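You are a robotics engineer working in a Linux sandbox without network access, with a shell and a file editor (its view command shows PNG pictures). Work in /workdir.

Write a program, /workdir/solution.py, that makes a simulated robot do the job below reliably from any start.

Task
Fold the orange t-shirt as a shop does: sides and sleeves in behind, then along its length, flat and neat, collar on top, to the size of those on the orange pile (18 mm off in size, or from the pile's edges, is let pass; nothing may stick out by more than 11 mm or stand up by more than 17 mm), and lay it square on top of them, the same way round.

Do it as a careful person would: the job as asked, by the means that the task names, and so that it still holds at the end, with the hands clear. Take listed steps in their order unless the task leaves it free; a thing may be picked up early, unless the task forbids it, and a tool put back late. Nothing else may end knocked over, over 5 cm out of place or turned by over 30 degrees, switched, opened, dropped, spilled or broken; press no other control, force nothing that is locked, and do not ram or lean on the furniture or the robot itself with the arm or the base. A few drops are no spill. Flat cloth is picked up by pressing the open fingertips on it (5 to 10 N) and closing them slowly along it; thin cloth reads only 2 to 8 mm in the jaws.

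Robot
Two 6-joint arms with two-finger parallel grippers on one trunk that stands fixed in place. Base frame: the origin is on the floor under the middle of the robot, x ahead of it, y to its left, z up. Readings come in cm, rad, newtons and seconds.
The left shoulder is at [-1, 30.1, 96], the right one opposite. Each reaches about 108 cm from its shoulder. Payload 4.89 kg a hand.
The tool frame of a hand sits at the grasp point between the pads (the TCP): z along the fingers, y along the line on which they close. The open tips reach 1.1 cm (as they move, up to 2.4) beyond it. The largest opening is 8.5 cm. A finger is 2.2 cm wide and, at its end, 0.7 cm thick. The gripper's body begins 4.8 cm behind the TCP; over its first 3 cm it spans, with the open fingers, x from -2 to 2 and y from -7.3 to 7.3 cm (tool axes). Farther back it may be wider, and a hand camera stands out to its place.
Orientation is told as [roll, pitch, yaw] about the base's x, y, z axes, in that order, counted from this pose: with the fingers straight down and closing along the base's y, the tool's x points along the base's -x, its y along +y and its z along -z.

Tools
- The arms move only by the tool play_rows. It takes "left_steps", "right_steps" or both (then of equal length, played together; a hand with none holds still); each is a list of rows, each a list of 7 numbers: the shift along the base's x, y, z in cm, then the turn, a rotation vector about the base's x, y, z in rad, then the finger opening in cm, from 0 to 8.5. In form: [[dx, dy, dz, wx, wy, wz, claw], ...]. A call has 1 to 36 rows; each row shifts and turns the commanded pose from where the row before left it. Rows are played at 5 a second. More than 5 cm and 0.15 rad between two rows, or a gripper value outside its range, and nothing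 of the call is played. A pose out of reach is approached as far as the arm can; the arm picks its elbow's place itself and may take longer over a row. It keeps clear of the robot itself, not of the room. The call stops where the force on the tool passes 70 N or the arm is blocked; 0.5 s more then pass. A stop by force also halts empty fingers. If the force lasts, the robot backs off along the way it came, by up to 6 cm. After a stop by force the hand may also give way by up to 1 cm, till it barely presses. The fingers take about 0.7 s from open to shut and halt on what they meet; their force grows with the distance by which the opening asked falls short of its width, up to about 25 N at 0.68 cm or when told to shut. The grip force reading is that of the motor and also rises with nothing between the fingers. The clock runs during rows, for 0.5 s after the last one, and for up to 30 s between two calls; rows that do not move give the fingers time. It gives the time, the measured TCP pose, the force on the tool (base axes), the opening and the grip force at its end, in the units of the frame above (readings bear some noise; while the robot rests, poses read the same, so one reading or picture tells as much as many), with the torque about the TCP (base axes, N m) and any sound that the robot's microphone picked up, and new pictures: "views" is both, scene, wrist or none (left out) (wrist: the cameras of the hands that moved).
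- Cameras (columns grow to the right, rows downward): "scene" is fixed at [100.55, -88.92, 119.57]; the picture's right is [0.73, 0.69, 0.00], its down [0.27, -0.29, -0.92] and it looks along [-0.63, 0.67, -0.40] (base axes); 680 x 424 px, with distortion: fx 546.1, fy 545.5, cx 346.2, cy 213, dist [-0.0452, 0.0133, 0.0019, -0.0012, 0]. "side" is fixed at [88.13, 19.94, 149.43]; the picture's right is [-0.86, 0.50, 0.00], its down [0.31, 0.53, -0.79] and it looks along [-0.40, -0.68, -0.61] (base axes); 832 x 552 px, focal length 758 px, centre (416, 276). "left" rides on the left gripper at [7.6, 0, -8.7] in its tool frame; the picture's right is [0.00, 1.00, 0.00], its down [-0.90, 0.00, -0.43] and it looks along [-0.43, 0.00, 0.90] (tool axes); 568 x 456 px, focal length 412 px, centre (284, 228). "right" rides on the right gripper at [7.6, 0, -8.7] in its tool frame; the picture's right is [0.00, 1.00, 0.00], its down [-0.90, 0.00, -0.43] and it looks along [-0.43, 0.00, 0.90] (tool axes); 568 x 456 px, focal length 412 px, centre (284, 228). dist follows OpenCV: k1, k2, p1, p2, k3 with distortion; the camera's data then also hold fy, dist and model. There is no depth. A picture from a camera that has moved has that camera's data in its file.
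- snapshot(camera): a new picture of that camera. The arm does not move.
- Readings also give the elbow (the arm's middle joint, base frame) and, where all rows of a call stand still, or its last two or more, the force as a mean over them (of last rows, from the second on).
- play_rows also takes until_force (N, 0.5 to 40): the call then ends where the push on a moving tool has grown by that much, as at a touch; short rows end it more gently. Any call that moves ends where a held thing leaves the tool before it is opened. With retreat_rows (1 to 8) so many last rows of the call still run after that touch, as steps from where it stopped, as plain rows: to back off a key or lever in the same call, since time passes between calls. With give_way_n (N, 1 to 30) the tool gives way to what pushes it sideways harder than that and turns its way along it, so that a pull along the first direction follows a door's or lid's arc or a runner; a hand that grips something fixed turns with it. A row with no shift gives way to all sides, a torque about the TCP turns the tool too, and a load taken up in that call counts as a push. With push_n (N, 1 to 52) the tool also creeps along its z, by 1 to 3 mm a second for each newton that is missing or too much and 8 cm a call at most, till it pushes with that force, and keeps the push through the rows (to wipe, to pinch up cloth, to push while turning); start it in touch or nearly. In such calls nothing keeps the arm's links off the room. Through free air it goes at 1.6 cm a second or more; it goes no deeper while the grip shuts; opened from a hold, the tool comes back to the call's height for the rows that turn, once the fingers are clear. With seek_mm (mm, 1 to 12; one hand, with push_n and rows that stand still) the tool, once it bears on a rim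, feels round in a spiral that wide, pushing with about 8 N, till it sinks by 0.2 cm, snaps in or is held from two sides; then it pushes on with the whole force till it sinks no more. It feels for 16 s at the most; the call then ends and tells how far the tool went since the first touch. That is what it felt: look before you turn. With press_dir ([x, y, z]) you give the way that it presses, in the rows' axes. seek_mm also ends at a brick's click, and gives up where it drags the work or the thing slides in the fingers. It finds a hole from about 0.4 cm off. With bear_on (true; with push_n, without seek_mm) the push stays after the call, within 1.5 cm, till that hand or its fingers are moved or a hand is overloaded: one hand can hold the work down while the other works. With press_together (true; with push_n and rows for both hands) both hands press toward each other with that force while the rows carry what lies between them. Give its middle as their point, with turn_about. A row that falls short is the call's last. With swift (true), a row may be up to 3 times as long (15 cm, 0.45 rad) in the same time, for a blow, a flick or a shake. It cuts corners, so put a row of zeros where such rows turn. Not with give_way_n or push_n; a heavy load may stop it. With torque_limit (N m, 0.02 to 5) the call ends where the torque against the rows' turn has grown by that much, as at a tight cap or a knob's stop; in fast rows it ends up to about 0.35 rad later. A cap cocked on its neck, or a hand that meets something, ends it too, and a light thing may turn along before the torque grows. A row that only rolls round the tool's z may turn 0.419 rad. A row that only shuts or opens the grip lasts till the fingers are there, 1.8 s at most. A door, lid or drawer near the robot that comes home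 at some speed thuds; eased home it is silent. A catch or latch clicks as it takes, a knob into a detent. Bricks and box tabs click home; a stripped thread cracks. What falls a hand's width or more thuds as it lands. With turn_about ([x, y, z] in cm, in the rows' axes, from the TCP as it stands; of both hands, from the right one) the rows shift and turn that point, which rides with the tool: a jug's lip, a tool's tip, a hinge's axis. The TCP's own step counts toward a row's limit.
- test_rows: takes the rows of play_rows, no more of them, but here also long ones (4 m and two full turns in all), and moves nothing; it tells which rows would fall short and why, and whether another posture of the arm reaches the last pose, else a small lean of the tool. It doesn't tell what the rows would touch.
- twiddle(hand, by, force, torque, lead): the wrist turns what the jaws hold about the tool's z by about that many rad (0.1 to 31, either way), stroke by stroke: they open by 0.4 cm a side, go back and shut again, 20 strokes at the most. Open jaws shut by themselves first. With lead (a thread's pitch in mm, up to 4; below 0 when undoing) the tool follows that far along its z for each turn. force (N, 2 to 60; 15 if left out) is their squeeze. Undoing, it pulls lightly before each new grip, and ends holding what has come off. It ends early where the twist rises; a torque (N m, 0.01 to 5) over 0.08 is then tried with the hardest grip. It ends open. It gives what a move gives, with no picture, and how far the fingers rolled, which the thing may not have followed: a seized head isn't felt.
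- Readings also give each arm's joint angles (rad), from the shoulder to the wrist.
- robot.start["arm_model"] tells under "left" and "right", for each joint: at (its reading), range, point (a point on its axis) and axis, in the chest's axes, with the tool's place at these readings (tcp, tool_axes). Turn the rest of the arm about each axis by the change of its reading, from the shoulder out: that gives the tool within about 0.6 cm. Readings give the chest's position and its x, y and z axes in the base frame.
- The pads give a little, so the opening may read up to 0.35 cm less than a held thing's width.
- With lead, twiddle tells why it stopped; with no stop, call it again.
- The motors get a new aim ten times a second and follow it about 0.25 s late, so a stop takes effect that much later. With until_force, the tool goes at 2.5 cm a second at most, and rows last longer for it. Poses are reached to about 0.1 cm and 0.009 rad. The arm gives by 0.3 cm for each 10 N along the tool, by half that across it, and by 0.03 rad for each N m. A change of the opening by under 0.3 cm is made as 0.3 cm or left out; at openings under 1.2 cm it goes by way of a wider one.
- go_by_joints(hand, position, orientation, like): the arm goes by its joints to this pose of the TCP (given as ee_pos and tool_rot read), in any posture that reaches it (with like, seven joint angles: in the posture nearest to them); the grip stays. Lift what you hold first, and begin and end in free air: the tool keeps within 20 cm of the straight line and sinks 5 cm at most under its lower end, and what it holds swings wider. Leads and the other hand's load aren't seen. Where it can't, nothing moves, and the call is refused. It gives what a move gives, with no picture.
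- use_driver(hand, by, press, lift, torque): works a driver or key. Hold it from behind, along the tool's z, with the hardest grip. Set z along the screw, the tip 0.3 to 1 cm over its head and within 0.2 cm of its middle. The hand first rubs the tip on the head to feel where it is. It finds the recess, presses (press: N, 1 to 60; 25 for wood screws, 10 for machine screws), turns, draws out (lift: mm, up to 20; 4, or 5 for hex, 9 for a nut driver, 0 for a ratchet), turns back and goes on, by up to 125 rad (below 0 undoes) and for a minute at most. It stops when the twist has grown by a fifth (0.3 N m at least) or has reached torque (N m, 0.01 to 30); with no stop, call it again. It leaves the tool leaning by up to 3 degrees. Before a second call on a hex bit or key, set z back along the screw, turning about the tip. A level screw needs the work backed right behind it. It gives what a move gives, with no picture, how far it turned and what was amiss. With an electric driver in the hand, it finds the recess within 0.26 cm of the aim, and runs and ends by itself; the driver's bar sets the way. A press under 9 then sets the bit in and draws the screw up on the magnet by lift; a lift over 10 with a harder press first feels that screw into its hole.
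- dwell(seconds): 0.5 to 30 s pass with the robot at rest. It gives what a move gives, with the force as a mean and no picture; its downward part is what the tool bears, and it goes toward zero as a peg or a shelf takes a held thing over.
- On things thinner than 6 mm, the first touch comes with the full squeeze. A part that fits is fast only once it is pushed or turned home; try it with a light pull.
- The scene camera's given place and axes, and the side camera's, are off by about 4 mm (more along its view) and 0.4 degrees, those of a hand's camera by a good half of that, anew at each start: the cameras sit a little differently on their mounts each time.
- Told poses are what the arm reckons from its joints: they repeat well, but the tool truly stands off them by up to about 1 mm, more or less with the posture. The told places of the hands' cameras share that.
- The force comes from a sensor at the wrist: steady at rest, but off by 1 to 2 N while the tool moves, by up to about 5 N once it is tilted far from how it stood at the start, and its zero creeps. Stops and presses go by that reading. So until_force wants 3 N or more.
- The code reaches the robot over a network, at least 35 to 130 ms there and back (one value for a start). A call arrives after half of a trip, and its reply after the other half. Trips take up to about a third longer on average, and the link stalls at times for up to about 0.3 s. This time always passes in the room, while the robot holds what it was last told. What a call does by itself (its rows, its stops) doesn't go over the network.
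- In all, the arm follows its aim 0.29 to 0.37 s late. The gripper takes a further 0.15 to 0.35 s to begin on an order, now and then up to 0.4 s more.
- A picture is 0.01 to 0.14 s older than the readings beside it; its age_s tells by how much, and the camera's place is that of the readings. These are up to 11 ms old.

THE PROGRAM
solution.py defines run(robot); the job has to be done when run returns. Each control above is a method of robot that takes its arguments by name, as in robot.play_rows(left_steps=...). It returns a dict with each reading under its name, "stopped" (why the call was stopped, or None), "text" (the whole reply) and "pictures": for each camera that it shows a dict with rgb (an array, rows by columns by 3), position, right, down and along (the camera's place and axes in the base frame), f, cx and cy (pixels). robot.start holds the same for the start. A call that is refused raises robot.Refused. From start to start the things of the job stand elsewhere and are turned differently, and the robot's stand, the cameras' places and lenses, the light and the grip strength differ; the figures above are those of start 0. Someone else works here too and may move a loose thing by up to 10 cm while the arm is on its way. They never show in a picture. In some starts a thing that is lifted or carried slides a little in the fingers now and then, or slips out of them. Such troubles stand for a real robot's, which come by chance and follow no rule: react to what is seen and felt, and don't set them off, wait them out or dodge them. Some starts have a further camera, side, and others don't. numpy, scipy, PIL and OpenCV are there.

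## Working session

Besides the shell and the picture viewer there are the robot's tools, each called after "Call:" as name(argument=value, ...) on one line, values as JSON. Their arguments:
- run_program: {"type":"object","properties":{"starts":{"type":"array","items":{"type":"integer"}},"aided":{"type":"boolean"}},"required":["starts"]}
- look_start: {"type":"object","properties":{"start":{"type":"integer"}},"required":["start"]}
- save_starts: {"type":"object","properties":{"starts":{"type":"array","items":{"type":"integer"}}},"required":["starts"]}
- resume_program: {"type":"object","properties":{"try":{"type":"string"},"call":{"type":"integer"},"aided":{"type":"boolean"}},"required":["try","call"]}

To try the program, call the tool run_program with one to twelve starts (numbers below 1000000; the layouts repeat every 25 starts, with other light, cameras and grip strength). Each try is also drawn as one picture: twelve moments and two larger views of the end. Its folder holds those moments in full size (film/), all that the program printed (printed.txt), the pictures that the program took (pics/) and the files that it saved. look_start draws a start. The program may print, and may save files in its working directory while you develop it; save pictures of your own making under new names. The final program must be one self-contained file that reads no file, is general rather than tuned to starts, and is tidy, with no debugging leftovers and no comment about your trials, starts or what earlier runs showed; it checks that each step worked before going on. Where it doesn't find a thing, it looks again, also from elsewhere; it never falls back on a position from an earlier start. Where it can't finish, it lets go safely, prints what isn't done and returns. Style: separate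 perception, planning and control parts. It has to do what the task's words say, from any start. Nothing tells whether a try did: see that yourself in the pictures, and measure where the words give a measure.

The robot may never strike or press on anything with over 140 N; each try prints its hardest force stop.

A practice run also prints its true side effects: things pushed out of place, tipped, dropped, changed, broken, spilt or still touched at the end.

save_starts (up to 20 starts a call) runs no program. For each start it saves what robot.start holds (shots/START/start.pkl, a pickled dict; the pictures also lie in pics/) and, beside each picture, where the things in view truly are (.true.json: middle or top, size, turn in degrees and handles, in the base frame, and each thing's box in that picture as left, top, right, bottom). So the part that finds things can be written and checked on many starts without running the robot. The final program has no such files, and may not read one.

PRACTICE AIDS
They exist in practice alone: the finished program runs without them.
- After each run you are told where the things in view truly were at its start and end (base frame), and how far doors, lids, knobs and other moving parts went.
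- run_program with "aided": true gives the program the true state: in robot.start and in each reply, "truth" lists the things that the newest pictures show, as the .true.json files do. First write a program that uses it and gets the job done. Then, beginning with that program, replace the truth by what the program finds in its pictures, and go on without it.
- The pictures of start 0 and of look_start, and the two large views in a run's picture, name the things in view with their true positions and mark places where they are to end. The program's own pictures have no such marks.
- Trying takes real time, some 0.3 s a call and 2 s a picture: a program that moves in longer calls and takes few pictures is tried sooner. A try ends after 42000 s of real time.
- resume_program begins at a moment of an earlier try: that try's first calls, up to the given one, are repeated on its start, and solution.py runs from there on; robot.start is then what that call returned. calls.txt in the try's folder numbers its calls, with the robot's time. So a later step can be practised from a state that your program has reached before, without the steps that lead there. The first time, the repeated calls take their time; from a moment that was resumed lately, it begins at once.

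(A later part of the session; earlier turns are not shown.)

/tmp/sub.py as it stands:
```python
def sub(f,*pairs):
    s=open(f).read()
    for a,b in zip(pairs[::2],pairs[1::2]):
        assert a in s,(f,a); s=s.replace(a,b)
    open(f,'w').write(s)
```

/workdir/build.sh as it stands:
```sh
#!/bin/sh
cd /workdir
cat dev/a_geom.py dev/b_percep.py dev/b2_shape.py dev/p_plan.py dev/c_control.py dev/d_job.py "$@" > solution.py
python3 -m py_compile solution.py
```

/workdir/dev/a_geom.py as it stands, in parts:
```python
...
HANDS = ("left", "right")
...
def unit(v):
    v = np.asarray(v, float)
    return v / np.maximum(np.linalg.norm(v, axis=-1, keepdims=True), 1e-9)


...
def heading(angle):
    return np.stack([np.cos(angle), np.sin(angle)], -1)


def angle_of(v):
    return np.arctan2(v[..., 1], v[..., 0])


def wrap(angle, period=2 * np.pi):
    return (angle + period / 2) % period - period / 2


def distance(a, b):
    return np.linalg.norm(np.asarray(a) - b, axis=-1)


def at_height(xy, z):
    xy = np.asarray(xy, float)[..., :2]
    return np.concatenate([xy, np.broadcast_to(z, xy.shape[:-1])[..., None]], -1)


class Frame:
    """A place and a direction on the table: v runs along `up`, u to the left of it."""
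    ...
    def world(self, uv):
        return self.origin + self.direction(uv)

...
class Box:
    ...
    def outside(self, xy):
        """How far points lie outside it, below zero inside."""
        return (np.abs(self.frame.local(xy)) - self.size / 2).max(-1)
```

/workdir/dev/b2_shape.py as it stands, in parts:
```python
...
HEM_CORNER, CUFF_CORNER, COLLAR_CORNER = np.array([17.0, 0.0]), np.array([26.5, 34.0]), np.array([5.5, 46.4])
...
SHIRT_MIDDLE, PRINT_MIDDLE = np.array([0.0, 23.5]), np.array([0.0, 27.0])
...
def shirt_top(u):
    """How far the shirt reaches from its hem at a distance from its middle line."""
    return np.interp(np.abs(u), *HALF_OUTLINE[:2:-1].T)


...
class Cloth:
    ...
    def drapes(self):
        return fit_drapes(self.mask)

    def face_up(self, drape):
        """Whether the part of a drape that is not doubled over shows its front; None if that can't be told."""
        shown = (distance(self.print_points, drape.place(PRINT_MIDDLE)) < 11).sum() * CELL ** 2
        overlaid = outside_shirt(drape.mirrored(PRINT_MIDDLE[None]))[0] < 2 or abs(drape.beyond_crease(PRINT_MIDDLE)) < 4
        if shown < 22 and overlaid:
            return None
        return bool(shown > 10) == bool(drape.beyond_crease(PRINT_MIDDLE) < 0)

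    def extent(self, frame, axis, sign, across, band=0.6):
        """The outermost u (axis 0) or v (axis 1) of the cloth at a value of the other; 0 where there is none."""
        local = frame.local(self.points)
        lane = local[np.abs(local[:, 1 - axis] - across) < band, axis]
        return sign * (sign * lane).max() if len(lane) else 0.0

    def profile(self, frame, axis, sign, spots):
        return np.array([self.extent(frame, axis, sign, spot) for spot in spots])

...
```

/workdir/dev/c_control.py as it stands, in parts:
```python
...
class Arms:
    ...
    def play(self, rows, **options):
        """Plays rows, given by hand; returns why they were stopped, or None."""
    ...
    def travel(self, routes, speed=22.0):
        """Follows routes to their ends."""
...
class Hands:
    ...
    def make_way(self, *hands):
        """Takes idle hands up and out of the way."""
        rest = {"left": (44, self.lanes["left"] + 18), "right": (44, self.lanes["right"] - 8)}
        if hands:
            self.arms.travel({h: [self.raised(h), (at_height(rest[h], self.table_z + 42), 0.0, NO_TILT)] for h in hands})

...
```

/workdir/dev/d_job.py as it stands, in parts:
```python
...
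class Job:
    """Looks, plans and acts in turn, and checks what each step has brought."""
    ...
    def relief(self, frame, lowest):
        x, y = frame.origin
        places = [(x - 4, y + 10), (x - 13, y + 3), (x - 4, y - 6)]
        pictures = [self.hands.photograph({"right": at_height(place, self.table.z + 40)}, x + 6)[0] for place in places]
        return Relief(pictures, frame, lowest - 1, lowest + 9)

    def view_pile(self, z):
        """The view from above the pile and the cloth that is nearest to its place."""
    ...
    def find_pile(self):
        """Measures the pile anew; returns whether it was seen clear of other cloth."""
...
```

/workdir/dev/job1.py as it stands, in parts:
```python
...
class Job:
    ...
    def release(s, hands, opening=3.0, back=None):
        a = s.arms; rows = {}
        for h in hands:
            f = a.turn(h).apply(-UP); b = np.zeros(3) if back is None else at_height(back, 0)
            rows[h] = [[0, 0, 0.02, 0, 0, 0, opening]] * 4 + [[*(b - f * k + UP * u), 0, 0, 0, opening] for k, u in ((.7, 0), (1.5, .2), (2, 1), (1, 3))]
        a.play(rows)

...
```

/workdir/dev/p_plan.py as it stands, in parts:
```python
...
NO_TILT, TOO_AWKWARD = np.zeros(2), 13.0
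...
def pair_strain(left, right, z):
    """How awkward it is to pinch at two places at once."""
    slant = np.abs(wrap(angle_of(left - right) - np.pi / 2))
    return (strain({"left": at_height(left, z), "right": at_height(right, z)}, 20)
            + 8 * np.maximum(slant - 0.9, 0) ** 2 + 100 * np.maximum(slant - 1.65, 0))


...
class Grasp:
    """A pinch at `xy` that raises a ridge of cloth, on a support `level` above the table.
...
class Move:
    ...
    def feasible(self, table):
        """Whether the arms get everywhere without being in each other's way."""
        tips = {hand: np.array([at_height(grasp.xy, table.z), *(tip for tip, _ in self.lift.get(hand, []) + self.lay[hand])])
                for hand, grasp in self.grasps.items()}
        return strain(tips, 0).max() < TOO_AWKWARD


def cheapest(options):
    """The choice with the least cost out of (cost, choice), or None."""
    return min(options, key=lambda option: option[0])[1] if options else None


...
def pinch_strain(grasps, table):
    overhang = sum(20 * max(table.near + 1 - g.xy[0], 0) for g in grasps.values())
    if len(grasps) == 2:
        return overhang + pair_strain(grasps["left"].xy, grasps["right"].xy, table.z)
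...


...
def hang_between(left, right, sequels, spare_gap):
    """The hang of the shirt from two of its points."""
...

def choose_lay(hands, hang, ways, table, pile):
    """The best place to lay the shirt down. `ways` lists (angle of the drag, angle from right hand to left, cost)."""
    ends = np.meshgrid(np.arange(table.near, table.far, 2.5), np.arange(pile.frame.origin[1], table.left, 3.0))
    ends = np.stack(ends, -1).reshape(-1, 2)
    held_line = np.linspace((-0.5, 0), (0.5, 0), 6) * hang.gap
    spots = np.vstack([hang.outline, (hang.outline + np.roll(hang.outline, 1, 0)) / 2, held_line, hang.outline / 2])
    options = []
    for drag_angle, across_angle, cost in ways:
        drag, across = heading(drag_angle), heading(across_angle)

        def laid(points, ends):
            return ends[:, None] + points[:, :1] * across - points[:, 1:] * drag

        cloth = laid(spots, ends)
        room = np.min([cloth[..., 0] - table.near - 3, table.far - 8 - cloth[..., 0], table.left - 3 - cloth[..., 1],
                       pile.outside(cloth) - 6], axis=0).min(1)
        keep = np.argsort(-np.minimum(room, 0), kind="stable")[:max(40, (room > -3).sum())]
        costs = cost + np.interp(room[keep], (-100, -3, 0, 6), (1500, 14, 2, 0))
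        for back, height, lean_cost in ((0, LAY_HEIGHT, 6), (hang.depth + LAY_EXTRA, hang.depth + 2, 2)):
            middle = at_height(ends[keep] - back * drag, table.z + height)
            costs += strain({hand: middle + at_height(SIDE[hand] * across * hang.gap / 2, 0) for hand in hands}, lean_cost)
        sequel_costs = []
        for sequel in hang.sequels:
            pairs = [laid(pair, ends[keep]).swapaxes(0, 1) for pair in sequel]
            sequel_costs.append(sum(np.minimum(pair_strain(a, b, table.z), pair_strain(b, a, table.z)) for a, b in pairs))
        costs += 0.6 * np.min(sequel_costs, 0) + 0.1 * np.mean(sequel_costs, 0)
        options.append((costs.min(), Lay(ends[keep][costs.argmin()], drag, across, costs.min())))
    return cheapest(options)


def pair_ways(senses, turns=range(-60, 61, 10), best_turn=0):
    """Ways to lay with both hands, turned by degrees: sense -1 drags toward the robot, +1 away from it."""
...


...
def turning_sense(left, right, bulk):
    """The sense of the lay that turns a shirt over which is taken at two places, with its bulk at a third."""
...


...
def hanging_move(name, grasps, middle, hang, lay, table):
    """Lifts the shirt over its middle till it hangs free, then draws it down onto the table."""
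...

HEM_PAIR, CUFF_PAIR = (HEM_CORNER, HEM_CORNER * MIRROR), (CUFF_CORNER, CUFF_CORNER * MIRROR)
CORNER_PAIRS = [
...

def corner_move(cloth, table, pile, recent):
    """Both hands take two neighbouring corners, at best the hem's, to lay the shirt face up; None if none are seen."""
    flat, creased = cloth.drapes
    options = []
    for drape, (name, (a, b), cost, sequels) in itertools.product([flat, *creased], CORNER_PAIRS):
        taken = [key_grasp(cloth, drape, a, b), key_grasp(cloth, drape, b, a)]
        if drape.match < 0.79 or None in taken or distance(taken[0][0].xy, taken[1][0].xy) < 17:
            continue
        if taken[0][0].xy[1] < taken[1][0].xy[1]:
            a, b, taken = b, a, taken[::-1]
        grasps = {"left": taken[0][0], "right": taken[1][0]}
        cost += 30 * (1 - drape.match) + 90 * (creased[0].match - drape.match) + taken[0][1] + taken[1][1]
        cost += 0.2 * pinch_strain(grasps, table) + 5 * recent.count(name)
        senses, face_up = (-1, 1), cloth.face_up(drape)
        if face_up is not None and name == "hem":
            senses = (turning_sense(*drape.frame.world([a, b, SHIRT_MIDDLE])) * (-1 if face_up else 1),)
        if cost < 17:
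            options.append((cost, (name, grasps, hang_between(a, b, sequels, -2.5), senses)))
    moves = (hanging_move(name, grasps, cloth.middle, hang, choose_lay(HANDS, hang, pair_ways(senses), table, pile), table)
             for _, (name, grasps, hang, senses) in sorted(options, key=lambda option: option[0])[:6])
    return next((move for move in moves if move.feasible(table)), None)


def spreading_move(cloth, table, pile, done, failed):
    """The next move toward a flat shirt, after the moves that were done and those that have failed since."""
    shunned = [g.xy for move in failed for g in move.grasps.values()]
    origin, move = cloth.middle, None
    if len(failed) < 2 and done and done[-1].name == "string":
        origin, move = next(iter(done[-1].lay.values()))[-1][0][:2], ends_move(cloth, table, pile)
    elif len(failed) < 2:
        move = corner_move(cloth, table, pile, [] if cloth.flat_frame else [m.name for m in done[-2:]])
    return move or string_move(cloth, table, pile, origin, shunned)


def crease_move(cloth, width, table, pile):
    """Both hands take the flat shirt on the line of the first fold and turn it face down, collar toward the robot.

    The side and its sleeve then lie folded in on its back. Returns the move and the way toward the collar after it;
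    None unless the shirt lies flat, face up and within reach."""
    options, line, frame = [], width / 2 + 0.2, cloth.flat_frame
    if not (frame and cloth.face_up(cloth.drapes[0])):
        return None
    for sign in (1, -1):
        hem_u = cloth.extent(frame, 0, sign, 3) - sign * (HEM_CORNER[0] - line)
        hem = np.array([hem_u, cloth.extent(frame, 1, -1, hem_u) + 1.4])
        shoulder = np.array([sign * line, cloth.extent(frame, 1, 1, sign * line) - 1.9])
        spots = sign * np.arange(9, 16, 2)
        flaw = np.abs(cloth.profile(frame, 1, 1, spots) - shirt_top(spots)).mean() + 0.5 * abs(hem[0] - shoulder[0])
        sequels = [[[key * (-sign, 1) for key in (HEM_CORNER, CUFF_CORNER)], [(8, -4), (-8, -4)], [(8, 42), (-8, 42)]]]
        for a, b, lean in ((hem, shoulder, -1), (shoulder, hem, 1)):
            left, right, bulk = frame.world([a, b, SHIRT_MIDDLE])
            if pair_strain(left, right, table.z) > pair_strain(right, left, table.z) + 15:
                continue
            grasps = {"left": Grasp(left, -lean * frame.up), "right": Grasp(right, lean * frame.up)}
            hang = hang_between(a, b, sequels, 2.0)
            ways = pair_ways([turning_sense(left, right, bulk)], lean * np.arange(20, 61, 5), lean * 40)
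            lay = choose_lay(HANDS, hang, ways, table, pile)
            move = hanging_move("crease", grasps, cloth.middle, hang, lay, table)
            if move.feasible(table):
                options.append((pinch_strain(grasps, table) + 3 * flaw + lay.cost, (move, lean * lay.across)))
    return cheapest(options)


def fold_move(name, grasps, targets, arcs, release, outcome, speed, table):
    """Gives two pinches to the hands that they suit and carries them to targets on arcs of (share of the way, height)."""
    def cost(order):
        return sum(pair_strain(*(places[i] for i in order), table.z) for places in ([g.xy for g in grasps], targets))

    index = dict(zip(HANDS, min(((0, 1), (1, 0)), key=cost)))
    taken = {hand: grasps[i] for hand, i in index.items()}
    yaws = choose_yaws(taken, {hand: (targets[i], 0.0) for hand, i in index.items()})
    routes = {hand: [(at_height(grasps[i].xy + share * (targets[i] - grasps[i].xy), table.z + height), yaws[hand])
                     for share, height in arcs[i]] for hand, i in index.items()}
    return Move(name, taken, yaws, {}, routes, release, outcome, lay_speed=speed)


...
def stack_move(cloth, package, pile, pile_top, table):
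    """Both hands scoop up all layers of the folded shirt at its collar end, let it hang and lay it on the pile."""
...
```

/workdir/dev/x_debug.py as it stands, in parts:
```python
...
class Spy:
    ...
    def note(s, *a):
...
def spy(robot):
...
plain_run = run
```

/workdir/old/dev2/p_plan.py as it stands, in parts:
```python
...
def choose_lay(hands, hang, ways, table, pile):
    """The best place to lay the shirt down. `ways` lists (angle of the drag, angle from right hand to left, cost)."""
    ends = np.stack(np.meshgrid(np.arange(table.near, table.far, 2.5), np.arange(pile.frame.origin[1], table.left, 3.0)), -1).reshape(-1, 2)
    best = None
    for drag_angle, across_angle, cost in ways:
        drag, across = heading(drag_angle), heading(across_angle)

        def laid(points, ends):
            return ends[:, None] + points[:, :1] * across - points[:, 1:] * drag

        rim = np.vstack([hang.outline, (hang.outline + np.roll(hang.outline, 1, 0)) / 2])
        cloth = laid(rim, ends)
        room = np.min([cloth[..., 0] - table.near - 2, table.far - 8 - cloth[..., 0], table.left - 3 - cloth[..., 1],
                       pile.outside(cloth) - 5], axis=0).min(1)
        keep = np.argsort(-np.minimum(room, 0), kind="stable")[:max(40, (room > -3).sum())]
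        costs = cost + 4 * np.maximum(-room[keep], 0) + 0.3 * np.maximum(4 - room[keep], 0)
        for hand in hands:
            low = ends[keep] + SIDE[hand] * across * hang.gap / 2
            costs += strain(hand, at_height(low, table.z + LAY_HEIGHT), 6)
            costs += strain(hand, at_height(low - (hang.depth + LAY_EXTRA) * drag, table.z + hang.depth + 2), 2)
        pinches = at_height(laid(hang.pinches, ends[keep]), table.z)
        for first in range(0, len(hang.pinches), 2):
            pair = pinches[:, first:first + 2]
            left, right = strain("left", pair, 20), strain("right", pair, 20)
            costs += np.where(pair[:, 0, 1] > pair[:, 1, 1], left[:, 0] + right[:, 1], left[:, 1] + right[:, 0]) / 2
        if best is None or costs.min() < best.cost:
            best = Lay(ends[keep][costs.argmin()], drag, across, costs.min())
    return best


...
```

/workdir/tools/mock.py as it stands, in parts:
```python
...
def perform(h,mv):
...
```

```bash
cd /workdir && python3 - <<'E'
import sys; sys.path.insert(0,'/tmp')
from sub import sub
sub('dev/p_plan.py','cloth[..., 0] - table.near - 3,','cloth[..., 0] - table.near - 4,','pile.outside(cloth) - 6]','pile.outside(cloth) - 5]')
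E
cat > dev/f_exp.py <<'E'


ATTEMPTS = 2


def measure(j, tag):
    SPY.step = 'stack'; SPY.note('MEASURE', tag)
    r = j.relief(j.pile.frame, j.pile_top - 3); j.view_pile(j.pile_top + .5); return r


def peaks(r, n):
    z = np.where(r.known & (np.abs(r.uv) < 14).all(-1), r.z, 0); z = cv2.GaussianBlur(z.astype(np.float32), (0, 0), 1.5); out = []
    for _ in range(n):
        c = np.unravel_index(z.argmax(), z.shape); out.append(at_height(r.xy[c], r.z[c])); SPY.note('  PEAK', r.uv[c], round(r.z[c], 1))
        z[distance(r.xy, r.xy[c]) < 5] = 0
    return out


def press(j, p, force):
    a = j.arms; a.grip['right'] = 1.6; yaw = angle_of(j.pile.frame.up)
    a.travel({'right': [(at_height(p, j.pile_top + h), yaw, NO_TILT) for h in (10, 4.6)]})
    a.play({'right': [[0, 0, -0.5, 0, 0, 0, 1.6]] * 12}, until_force=force)
    a.travel({'right': [(at_height(p, j.pile_top + 10), yaw, NO_TILT)]}, 10)


def stroke(j, uv0, uv1, h):
    a = j.arms; a.grip['right'] = 1.3; p, q = j.pile.frame.world([uv0, uv1]); way = unit(q - p)
    yaw = wrap(angle_of(way) + np.pi / 2, np.pi); tilt = -0.25 * way
    a.travel({'right': [(at_height(p - 2 * way, j.pile_top + k), yaw, tilt) for k in (10, 5)]})
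    a.travel({'right': [(at_height(p, j.pile_top + h), yaw, tilt), (at_height(q, j.pile_top + h), yaw, tilt)]}, 5)
    a.travel({'right': [(at_height(q + way, j.pile_top + 10), yaw, tilt)]}, 10)


def run(robot):
    robot = spy(robot)
    old = Job.demand
    def demand(j, flaws):
        j.leeway = 1.6
        old(j, flaws)
    Job.demand = demand
    def stack(j, package):
        j.find_pile()
        move = stack_move(j.cloth, package, j.pile, j.pile_top, j.table)
        if not move.feasible(j.table):
            SPY.note('STOP: pile out of reach'); return
        j.on_pile = True
        j.hands.perform(move)
        j.hands.make_way('left')
        r = measure(j, 'base')
        for p in peaks(r, 2): press(j, p, 6)
        r = measure(j, 'pressed')
        for s in (1, -1): stroke(j, (6.5 * s, 5), (6.5 * s, 14.5), 2.4)
        r = measure(j, 'stroked 2.4')
        for s in (1, -1): stroke(j, (6.5 * s, 3), (7.5 * s, 14.5), 1.7)
        r = measure(j, 'stroked 1.7')
        for p in peaks(r, 3): press(j, p, 15)
        r = measure(j, 'pressed hard')
    Job.stack = stack
    plain_run(robot)
E
./build.sh dev/x_debug.py dev/f_exp.py; for k in 12 0; do python3 tools/mock.py $k 2>&1 | tail -2; grep 'MOVE\|PUTDOWN\|STOP\|MEAS' /tmp/mock/m_start$k/log.txt | head -19| cut -c1-170; done
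```

```text
The shirt is not folded on the pile as asked: the shirt would not lie flat.
ok 12 755 32
MOVE string {'left': ([89.1, 25.9], [68.5, 13.8, 75.3])} way [ 0. -1.] slack 0.0
MOVE ends {'left': ([68.5, 61.6], [92.6, 61.0, 75.3]), 'right': ([68.5, 13.9], [84.4, 14.5, 75.3])} way [ 0.98 -0.17] slack 8.8
MOVE hem {'left': ([59.7, 58.8], [79.3, 60.5, 75.3]), 'right': ([54.1, 28.0], [52.7, 45.1, 75.3])} way [-0.5   0.87] slack 0.8
MOVE hem {'left': ([79.5, 60.7], [79.3, 60.5, 75.3]), 'right': ([52.4, 45.0], [52.7, 45.1, 75.3])} way [-0.5   0.87] slack 0.8
MOVE hem {'left': ([79.5, 60.7], [79.3, 60.5, 75.3]), 'right': ([52.4, 45.0], [52.7, 45.1, 75.3])} way [-0.5   0.87] slack 0.8
MOVE hem {'left': ([79.5, 60.7], [79.3, 60.5, 75.3]), 'right': ([52.4, 45.0], [52.7, 45.1, 75.3])} way [-0.5   0.87] slack 0.8
MOVE hem {'left': ([79.5, 60.7], [79.3, 60.5, 75.3]), 'right': ([52.4, 45.0], [52.7, 45.1, 75.3])} way [-0.5   0.87] slack 0.8
MOVE hem {'left': ([79.5, 60.7], [79.3, 60.5, 75.3]), 'right': ([52.4, 45.0], [52.7, 45.1, 75.3])} way [-0.5   0.87] slack 0.8
MOVE hem {'left': ([79.5, 60.7], [79.3, 60.5, 75.3]), 'right': ([52.4, 45.0], [52.7, 45.1, 75.3])} way [-0.5   0.87] slack 0.8
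MOVE hem {'left': ([79.5, 60.7], [79.3, 60.5, 75.3]), 'right': ([52.4, 45.0], [52.7, 45.1, 75.3])} way [-0.5   0.87] slack 0.8
MOVE hem {'left': ([79.5, 60.7], [79.3, 60.5, 75.3]), 'right': ([52.4, 45.0], [52.7, 45.1, 75.3])} way [-0.5   0.87] slack 0.8
MOVE hem {'left': ([79.5, 60.7], [79.3, 60.5, 75.3]), 'right': ([52.4, 45.0], [52.7, 45.1, 75.3])} way [-0.5   0.87] slack 0.8
MOVE hem {'left': ([79.5, 60.7], [79.3, 60.5, 75.3]), 'right': ([52.4, 45.0], [52.7, 45.1, 75.3])} way [-0.5   0.87] slack 0.8
MOVE hem {'left': ([79.5, 60.7], [79.3, 60.5, 75.3]), 'right': ([52.4, 45.0], [52.7, 45.1, 75.3])} way [-0.5   0.87] slack 0.8
PUTDOWN None
MOVE hem {'left': ([79.5, 60.7], [79.3, 60.5, 75.3]), 'right': ([52.4, 45.0], [52.7, 45.1, 75.3])} way [-0.5   0.87] slack 0.8
MOVE hem {'left': ([79.5, 60.7], [79.3, 60.5, 75.3]), 'right': ([52.4, 45.0], [52.7, 45.1, 75.3])} way [-0.5   0.87] slack 0.8
MOVE hem {'left': ([79.5, 60.7], [79.3, 60.5, 75.3]), 'right': ([52.4, 45.0], [52.7, 45.1, 75.3])} way [-0.5   0.87] slack 0.8
MOVE hem {'left': ([79.5, 60.7], [79.3, 60.5, 75.3]), 'right': ([52.4, 45.0], [52.7, 45.1, 75.3])} way [-0.5   0.87] slack 0.8
The shirt lies folded on the pile.
ok 0 204 5
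MOVE string {'right': ([89.1, -43.9], [68.5, 7.0, 75.3])} way [0. 1.] slack 0.0
MOVE ends {'left': ([68.5, 6.8], [91.0, 9.7, 75.3]), 'right': ([68.5, -41.1], [91.0, -37.7, 75.3])} way [1. 0.] slack 8.5
MOVE hem {'left': ([59.0, 1.6], [85.8, 11.3, 75.3]), 'right': ([59.0, -29.6], [101.2, -15.3, 75.3])} way [0.87 0.5 ] slack 0.8
MOVE crease {'left': ([88.8, 7.5], [98.5, -2.6, 75.3]), 'right': ([53.7, -13.0], [78.5, -37.4, 75.3])} way [ 0.87 -0.5 ] slack 2.5
MOVE side fold {'left': ([76.8, 10.2], [85.0, 5.5, 75.5]), 'right': ([53.3, -13.3], [76.5, -26.6, 75.5])} way [ 0.87 -0.5 ] slack 0.0
MOVE length fold {'left': ([62.5, -27.8], [81.5, 5.6, 76.2]), 'right': ([77.1, -36.1], [96.1, -2.8, 76.2])} way [0.5  0.87] slack 0.0
STOP: pile out of reach
PUTDOWN None
```

```bash
cd /workdir && python3 - <<'E'
import sys; sys.path.insert(0,'/tmp')
from sub import sub
s=open('dev/p_plan.py').read()
a=s.index('def crease_move('); b=s.index('def fold_move(')
s=s[:a]+s[b:]
new='''def crease_options(frame, lines, table, pile):
    """The feasible (cost, (move, way toward the collar after it)) for lines given as (hem point, shoulder point, cost)."""
    options, bulk = [], frame.world(SHIRT_MIDDLE)
    for hem, shoulder, cost in lines:
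        free_side = [key * (-np.sign(hem[0]), 1) for key in (HEM_CORNER, CUFF_CORNER)]
        for a, b, lean in ((hem, shoulder, -1), (shoulder, hem, 1)):
            left, right = frame.world([a, b])
            if pair_strain(left, right, table.z) > pair_strain(right, left, table.z) + 15:
                continue
            grasps = {"left": Grasp(left, -lean * frame.up), "right": Grasp(right, lean * frame.up)}
            hang = hang_between(a, b, [[free_side, [(8, -4), (-8, -4)], [(8, 42), (-8, 42)]]], 2.0)
            ways = pair_ways([turning_sense(left, right, bulk)], lean * np.arange(20, 61, 5), lean * 40)
            lay = choose_lay(HANDS, hang, ways, table, pile)
            move = hanging_move("crease", grasps, bulk, hang, lay, table)
            if move.feasible(table):
                options.append((cost + pinch_strain(grasps, table) + lay.cost, (move, lean * lay.across)))
    return options


def crease_move(cloth, width, table, pile):
    """Both hands take the flat shirt on the line of the first fold and turn it face down, collar toward the robot.

    The side and its sleeve then lie folded in on its back. Returns the move and the way toward the collar after it;
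    None unless the shirt lies flat, face up and within reach."""
    lines, line, frame = [], width / 2 + 0.2, cloth.flat_frame
    if not (frame and cloth.face_up(cloth.drapes[0])):
        return None
    for sign in (1, -1):
        hem_u = cloth.extent(frame, 0, sign, 3) - sign * (HEM_CORNER[0] - line)
        hem = np.array([hem_u, cloth.extent(frame, 1, -1, hem_u) + 1.4])
        shoulder = np.array([sign * line, cloth.extent(frame, 1, 1, sign * line) - 1.9])
        spots = sign * np.arange(9, 16, 2)
        flaw = np.abs(cloth.profile(frame, 1, 1, spots) - shirt_top(spots)).mean() + 0.5 * abs(hem[0] - shoulder[0])
        lines.append((hem, shoulder, 3 * flaw))
    return cheapest(crease_options(frame, lines, table, pile))


def crease_outlook(lay, table, pile):
    """What the first fold would cost after the shirt is laid down by its hem."""
    lines = [(np.array([u, 1.4]), np.array([u, 42.0]), 0.0) for u in (10.5, -10.5)]
    return min((cost for cost, _ in crease_options(Frame(lay.end + 1.5 * lay.drag, -lay.drag), lines, table, pile)), default=100)


'''
s=s.replace('HEM_PAIR, CUFF_PAIR = ',new+'HEM_PAIR, CUFF_PAIR = ')
open('dev/p_plan.py','w').write(s)
sub('dev/p_plan.py','''def choose_lay(hands, hang, ways, table, pile):
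    """The best place to lay the shirt down. `ways` lists (angle of the drag, angle from right hand to left, cost)."""
''','''def choose_lay(hands, hang, ways, table, pile, outlook=None):
    """The best place to lay the shirt down. `ways` lists (angle of the drag, angle from right hand to left, cost).

    `outlook` gives a further cost for the most promising places."""
''','''across, costs.min())))
    return cheapest(options)
''','''across, costs.min())))
    if outlook:
        options = [(cost + 0.7 * outlook(lay, table, pile), lay) for cost, lay in by_cost(options)[:8]]
    return cheapest(options)
''','''def cheapest(options):
    """The choice with the least cost out of (cost, choice), or None."""
    return min(options, key=lambda option: option[0])[1] if options else None
''','''def by_cost(options):
    return sorted(options, key=lambda option: option[0])


def cheapest(options):
    """The choice with the least cost out of (cost, choice), or None."""
    return by_cost(options)[0][1] if options else None
''','''def corner_move(cloth, table, pile, recent):''','''def corner_move(cloth, table, pile, done):''',
'''    flat, creased = cloth.drapes
    options = []
''','''    flat, creased = cloth.drapes
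    options, recent = [], [] if cloth.flat_frame else [move.name for move in done[-2:]]
''','''    moves = (hanging_move(name, grasps, cloth.middle, hang, choose_lay(HANDS, hang, pair_ways(senses), table, pile), table)
             for _, (name, grasps, hang, senses) in sorted(options, key=lambda option: option[0])[:6])
    return next((move for move in moves if move.feasible(table)), None)
''','''    for _, (name, grasps, hang, senses) in by_cost(options)[:6]:
        tried = [move.release.way for move in done[:-1] if move.name == name]
        ways = [(drag, across, cost + 10 * sum(heading(drag) @ way > 0.97 for way in tried)) for drag, across, cost in pair_ways(senses)]
        lay = choose_lay(HANDS, hang, ways, table, pile, crease_outlook if name == "hem" else None)
        move = hanging_move(name, grasps, cloth.middle, hang, lay, table)
        if move.feasible(table):
            return move
    return None
''','corner_move(cloth, table, pile, [] if cloth.flat_frame else [m.name for m in done[-2:]])','corner_move(cloth, table, pile, done)')
E
./build.sh dev/x_debug.py dev/f_exp.py; for k in 12 6 7 8 4; do python3 tools/mock.py $k 2>&1 | tail -1; grep 'MOVE\|PUTDOWN\|STOP' /tmp/mock/m_start$k/log.txt | head -9| cut -c1-170; done
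```

```text
ok 12 325 9
MOVE string {'left': ([89.1, 25.9], [68.5, 13.8, 75.3])} way [ 0. -1.] slack 0.0
MOVE ends {'left': ([68.5, 61.6], [92.6, 61.0, 75.3]), 'right': ([68.5, 13.9], [84.4, 14.5, 75.3])} way [ 0.98 -0.17] slack 8.8
MOVE hem {'left': ([59.7, 58.8], [100.9, 28.5, 75.3]), 'right': ([54.1, 28.0], [81.1, 5.0, 75.3])} way [ 0.77 -0.64] slack 0.8
MOVE crease {'left': ([53.6, 34.4], [81.7, 50.6, 75.3]), 'right': ([84.7, 8.4], [95.3, 13.0, 75.3])} way [0.94 0.34] slack 2.5
MOVE side fold {'left': ([52.7, 31.2], [78.0, 40.3, 75.5]), 'right': ([71.9, 3.9], [80.8, 7.1, 75.5])} way [0.94 0.34] slack 0.0
MOVE length fold {'left': ([80.2, 49.5], [93.2, 13.7, 76.2]), 'right': ([64.3, 43.9], [77.3, 7.8, 76.2])} way [ 0.34 -0.94] slack 0.0
MOVE stack {'left': ([92.6, 14.8], [84.0, 0.6, 80.3]), 'right': ([76.8, 8.8], [91.1, -14.6, 80.3])} way [0.91 0.42] slack 0.0
PUTDOWN None
ok 6 330 9
MOVE string {'left': ([89.1, 6.1], [71.0, -2.9, 75.3])} way [ 0. -1.] slack 0.0
MOVE ends {'left': ([71.0, 45.1], [95.1, 41.4, 75.3]), 'right': ([71.0, -2.6], [86.9, -5.1, 75.3])} way [ 0.98 -0.17] slack 8.8
MOVE hem {'left': ([62.2, 39.0], [101.2, 16.4, 75.3]), 'right': ([56.6, 8.3], [85.8, -10.2, 75.3])} way [ 0.87 -0.5 ] slack 0.8
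MOVE crease {'left': ([53.7, 14.2], [78.4, 38.5, 75.3]), 'right': ([88.9, -6.2], [98.6, 3.7, 75.3])} way [0.87 0.5 ] slack 2.5
MOVE side fold {'left': ([53.3, 14.4], [76.6, 27.8, 75.5]), 'right': ([76.9, -9.1], [85.2, -4.4, 75.5])} way [0.87 0.5 ] slack 0.0
MOVE length fold {'left': ([77.1, 37.2], [96.1, 3.9, 76.2]), 'right': ([62.6, 28.8], [81.5, -4.3, 76.2])} way [ 0.5  -0.87] slack 0.0
MOVE stack {'left': ([95.5, 5.2], [89.4, -20.7, 80.3]), 'right': ([80.9, -3.5], [91.1, -37.6, 80.3])} way [1.  0.1] slack 0.0
PUTDOWN None
ok 7 320 9
MOVE string {'left': ([64.1, 20.1], [60.8, 8.0, 75.3])} way [ 0. -1.] slack 0.0
MOVE ends {'left': ([60.8, 56.1], [39.9, 49.3, 75.3]), 'right': ([60.8, 8.2], [31.6, 2.6, 75.3])} way [-0.98  0.17] slack 8.5
MOVE hem {'left': ([70.2, 35.7], [80.9, 27.3, 75.3]), 'right': ([64.6, 5.0], [65.6, 0.6, 75.3])} way [ 0.87 -0.5 ] slack 0.8
MOVE crease {'left': ([33.3, 25.0], [56.7, 51.4, 75.3]), 'right': ([68.6, 4.5], [79.8, 18.5, 75.3])} way [0.82 0.57] slack 2.5
MOVE side fold {'left': ([33.7, 25.2], [55.8, 40.6, 75.5]), 'right': ([59.4, 3.7], [67.2, 9.2, 75.5])} way [0.82 0.57] slack 0.0
MOVE length fold {'left': ([55.4, 50.0], [77.4, 18.6, 76.2]), 'right': ([41.7, 40.4], [63.6, 9.0, 76.2])} way [ 0.57 -0.82] slack 0.0
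MOVE stack {'left': ([76.7, 19.7], [61.6, -11.8, 80.3]), 'right': ([62.9, 9.7], [53.9, -27.1, 80.3])} way [ 0.89 -0.45] slack 0.0
PUTDOWN None
ok 8 330 10
MOVE string {'left': ([63.9, 15.6], [63.0, 3.4, 75.3])} way [ 0. -1.] slack 0.0
MOVE ends {'left': ([63.0, 51.4], [39.6, 53.6, 75.3]), 'right': ([63.0, 3.6], [31.4, 7.1, 75.3])} way [-0.98  0.17] slack 8.8
MOVE hem {'left': ([69.9, 40.2], [80.7, 19.7, 75.3]), 'right': ([64.4, 9.5], [65.3, -6.9, 75.3])} way [ 0.87 -0.5 ] slack 0.8
MOVE crease {'left': ([33.1, 17.5], [55.1, 36.8, 75.3]), 'right': ([68.4, -2.9], [80.9, 6.0, 75.3])} way [0.77 0.64] slack 2.5
MOVE side fold {'left': ([34.5, 8.7], [55.2, 26.1, 75.5]), 'right': ([61.8, -10.5], [69.4, -4.1, 75.5])} way [0.77 0.64] slack 0.0
MOVE length fold {'left': ([53.9, 35.2], [78.5, 5.8, 76.2]), 'right': ([41.3, 24.6], [65.8, -4.8, 76.2])} way [ 0.64 -0.77] slack 0.0
MOVE stack {'left': ([78.0, 6.9], [49.5, -12.3, 80.3]), 'right': ([64.9, -4.2], [49.0, -29.4, 80.3])} way [ 1.   -0.03] slack 0.0
PUTDOWN None
ok 4 330 10
MOVE string {'left': ([63.6, -2.4], [45.2, -8.5, 75.3])} way [ 0. -1.] slack 0.0
MOVE ends {'left': ([45.2, 39.4], [35.2, 36.1, 75.3]), 'right': ([45.2, -8.4], [35.2, -11.1, 75.3])} way [-1.  0.] slack 8.8
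MOVE hem {'left': ([67.3, 28.1], [80.4, 10.8, 75.3]), 'right': ([67.3, -3.1], [65.1, -15.8, 75.3])} way [ 0.87 -0.5 ] slack 0.8
MOVE crease {'left': ([43.3, 26.6], [31.2, 20.0, 75.3]), 'right': ([78.6, 6.3], [54.3, -13.0, 75.3])} way [-0.82 -0.57] slack 2.5
MOVE side fold {'left': ([63.9, 32.6], [41.4, 16.9, 75.5]), 'right': ([75.1, 1.2], [67.1, -4.4, 75.5])} way [-0.82 -0.57] slack 0.0
MOVE length fold {'left': ([46.7, 30.3], [68.7, -1.2, 76.2]), 'right': ([33.0, 20.5], [54.8, -10.7, 76.2])} way [ 0.57 -0.82] slack 0.0
MOVE stack {'left': ([68.2, -0.4], [56.4, -29.4, 80.3]), 'right': ([54.3, -10.1], [57.9, -46.2, 80.3])} way [1.   0.09] slack 0.0
PUTDOWN None
```

Call:
run_program(starts=[150,162,155,156,148,149], aided=true)

```text
start 150: the program ran to its end; ended at 869 s after 369 calls; force stops 0; side effects: none; picture: runs/036_start150/film.png
truly, at the start (base frame, cm): orange t-shirt middle [75.2, -42.0, 77.5], its own corners (two of the hem, then the upper outer ends) [[67.1, -41.8, 74.2], [74.6, -39.8, 74.1], [77.1, -51.8, 74.1], [68.9, -34.9, 74.3]], the middle of its top edge [84.6, -47.0, 74.2], 17% lying open; folded orange t-shirt middle [75.8, -79.5, 77.1], turned -78.0 degrees
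truly, at the end (base frame, cm): orange t-shirt middle [77.9, -15.6, 74.6], its own corners (two of the hem, then the upper outer ends) [[85.8, 2.5, 74.2], [96.2, 0.0, 77.1], [69.5, -26.1, 75.3], [54.2, -11.2, 74.9]], the middle of its top edge [69.1, -34.8, 74.2], 66% lying open
Attempt 1 fell short: a pinch caught nothing.
Attempt 2 fell short: the right side is uneven.
The shirt is not folded on the pile as asked: the right side is uneven.

start 162: the program ran to its end; ended at 428 s after 196 calls; force stops 0; side effects: none; picture: runs/036_start162/film.png
truly, at the start (base frame, cm): orange t-shirt middle [78.1, 22.9, 77.5], its own corners (two of the hem, then the upper outer ends) [[70.5, 20.3, 74.2], [76.9, 24.8, 74.1], [83.3, 14.3, 74.1], [69.8, 27.4, 74.3]], the middle of its top edge [88.7, 21.5, 74.2], 17% lying open
truly, at the end (base frame, cm): orange t-shirt middle [75.1, 31.4, 74.4], its own corners (two of the hem, then the upper outer ends) [[81.4, 1.8, 75.6], [100.5, 28.0, 76.6], [73.4, 51.0, 75.6], [48.9, 22.8, 74.8]], the middle of its top edge [60.0, 46.8, 74.3], 92% lying open
Attempt 1 fell short: the left side is uneven.
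Attempt 2 fell short: a pinch caught nothing.
The shirt is not folded on the pile as asked: a pinch caught nothing.

start 155: the program ran to its end; ended at 439 s after 207 calls; force stops 0; side effects: none; picture: runs/036_start155/film.png
truly, at the start (base frame, cm): orange t-shirt middle [53.8, 8.0, 77.5], its own corners (two of the hem, then the upper outer ends) [[45.8, 8.1, 74.2], [53.3, 10.2, 74.1], [55.9, -1.8, 74.1], [47.5, 15.0, 74.3]], the middle of its top edge [63.3, 3.1, 74.2], 17% lying open; folded orange t-shirt middle [49.9, -28.7, 77.1], turned -80.0 degrees; folded orange t-shirt middle [51.1, -27.5, 75.0], turned -83.0 degrees
truly, at the end (base frame, cm): orange t-shirt middle [53.0, -27.9, 79.1], its own corners (two of the hem, then the upper outer ends) [[59.6, -20.0, 78.8], [60.1, -37.8, 77.8], [54.7, -27.3, 78.7], [49.6, -31.3, 78.6]], the middle of its top edge [60.9, -24.1, 78.6], 28% lying open; folded orange t-shirt middle [49.9, -28.7, 77.1], turned -80.0 degrees; folded orange t-shirt middle [51.1, -27.5, 75.0], turned -83.0 degrees
The shirt lies folded on the pile.

start 156: the program ran to its end; ended at 317 s after 133 calls; force stops 0; side effects: none; picture: runs/036_start156/film.png
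truly, at the start (base frame, cm): orange t-shirt middle [77.6, 9.6, 77.5], its own corners (two of the hem, then the upper outer ends) [[69.8, 7.4, 74.2], [76.4, 11.6, 74.1], [82.3, 0.7, 74.1], [69.5, 14.6, 74.3]], the middle of its top edge [88.0, 7.6, 74.2], 17% lying open; folded orange t-shirt middle [82.6, -29.9, 77.1], turned -84.0 degrees
truly, at the end (base frame, cm): orange t-shirt middle [73.6, 21.4, 74.5], its own corners (two of the hem, then the upper outer ends) [[79.1, 51.2, 74.6], [50.8, 36.3, 74.2], [62.9, 4.2, 74.1], [96.1, 21.3, 74.1]], the middle of its top edge [81.1, 1.0, 74.2], 89% lying open
Attempt 1 fell short: a pinch caught nothing.
Attempt 2 fell short: a pinch caught nothing.
The shirt is not folded on the pile as asked: a pinch caught nothing.

start 148: the program ran to its end; ended at 516 s after 251 calls; force stops 0; side effects: none; picture: runs/036_start148/film.png
truly, at the start (base frame, cm): orange t-shirt middle [66.6, -14.4, 77.5], its own corners (two of the hem, then the upper outer ends) [[58.8, -12.2, 74.2], [66.6, -12.1, 74.1], [66.0, -24.4, 74.1], [62.2, -6.0, 74.3]], the middle of its top edge [74.5, -21.5, 74.2], 17% lying open; folded orange t-shirt middle [64.7, -45.4, 77.1], turned -71.0 degrees; folded orange t-shirt middle [65.6, -44.2, 75.0], turned -74.0 degrees
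truly, at the end (base frame, cm): orange t-shirt middle [69.8, -44.6, 79.2], its own corners (two of the hem, then the upper outer ends) [[74.7, -38.9, 78.5], [78.8, -47.8, 77.0], [68.5, -45.8, 79.5], [71.9, -46.4, 79.1]], the middle of its top edge [77.2, -42.5, 74.2], 27% lying open
The shirt lies folded on the pile.

start 149: the program ran to its end; ended at 513 s after 252 calls; force stops 0; side effects: none; picture: runs/036_start149/film.png
truly, at the start (base frame, cm): orange t-shirt middle [52.2, 9.2, 77.5], its own corners (two of the hem, then the upper outer ends) [[44.9, 12.6, 74.2], [52.6, 11.5, 74.1], [50.0, -0.6, 74.1], [49.3, 18.2, 74.3]], the middle of its top edge [58.8, 0.9, 74.2], 17% lying open; folded orange t-shirt middle [46.7, -22.4, 77.1], turned -98.0 degrees; folded orange t-shirt middle [47.6, -22.8, 75.0], turned -100.0 degrees
truly, at the end (base frame, cm): orange t-shirt middle [48.9, -23.3, 79.2], its own corners (two of the hem, then the upper outer ends) [[57.3, -19.0, 78.7], [57.4, -30.6, 78.1], [46.4, -22.5, 78.6], [52.9, -25.3, 79.9]], the middle of its top edge [59.4, -24.8, 75.2], 28% lying open; folded orange t-shirt middle [46.7, -22.4, 77.1], turned -98.0 degrees; folded orange t-shirt middle [47.6, -22.8, 75.0], turned -100.0 degrees
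The shirt lies folded on the pile.
```

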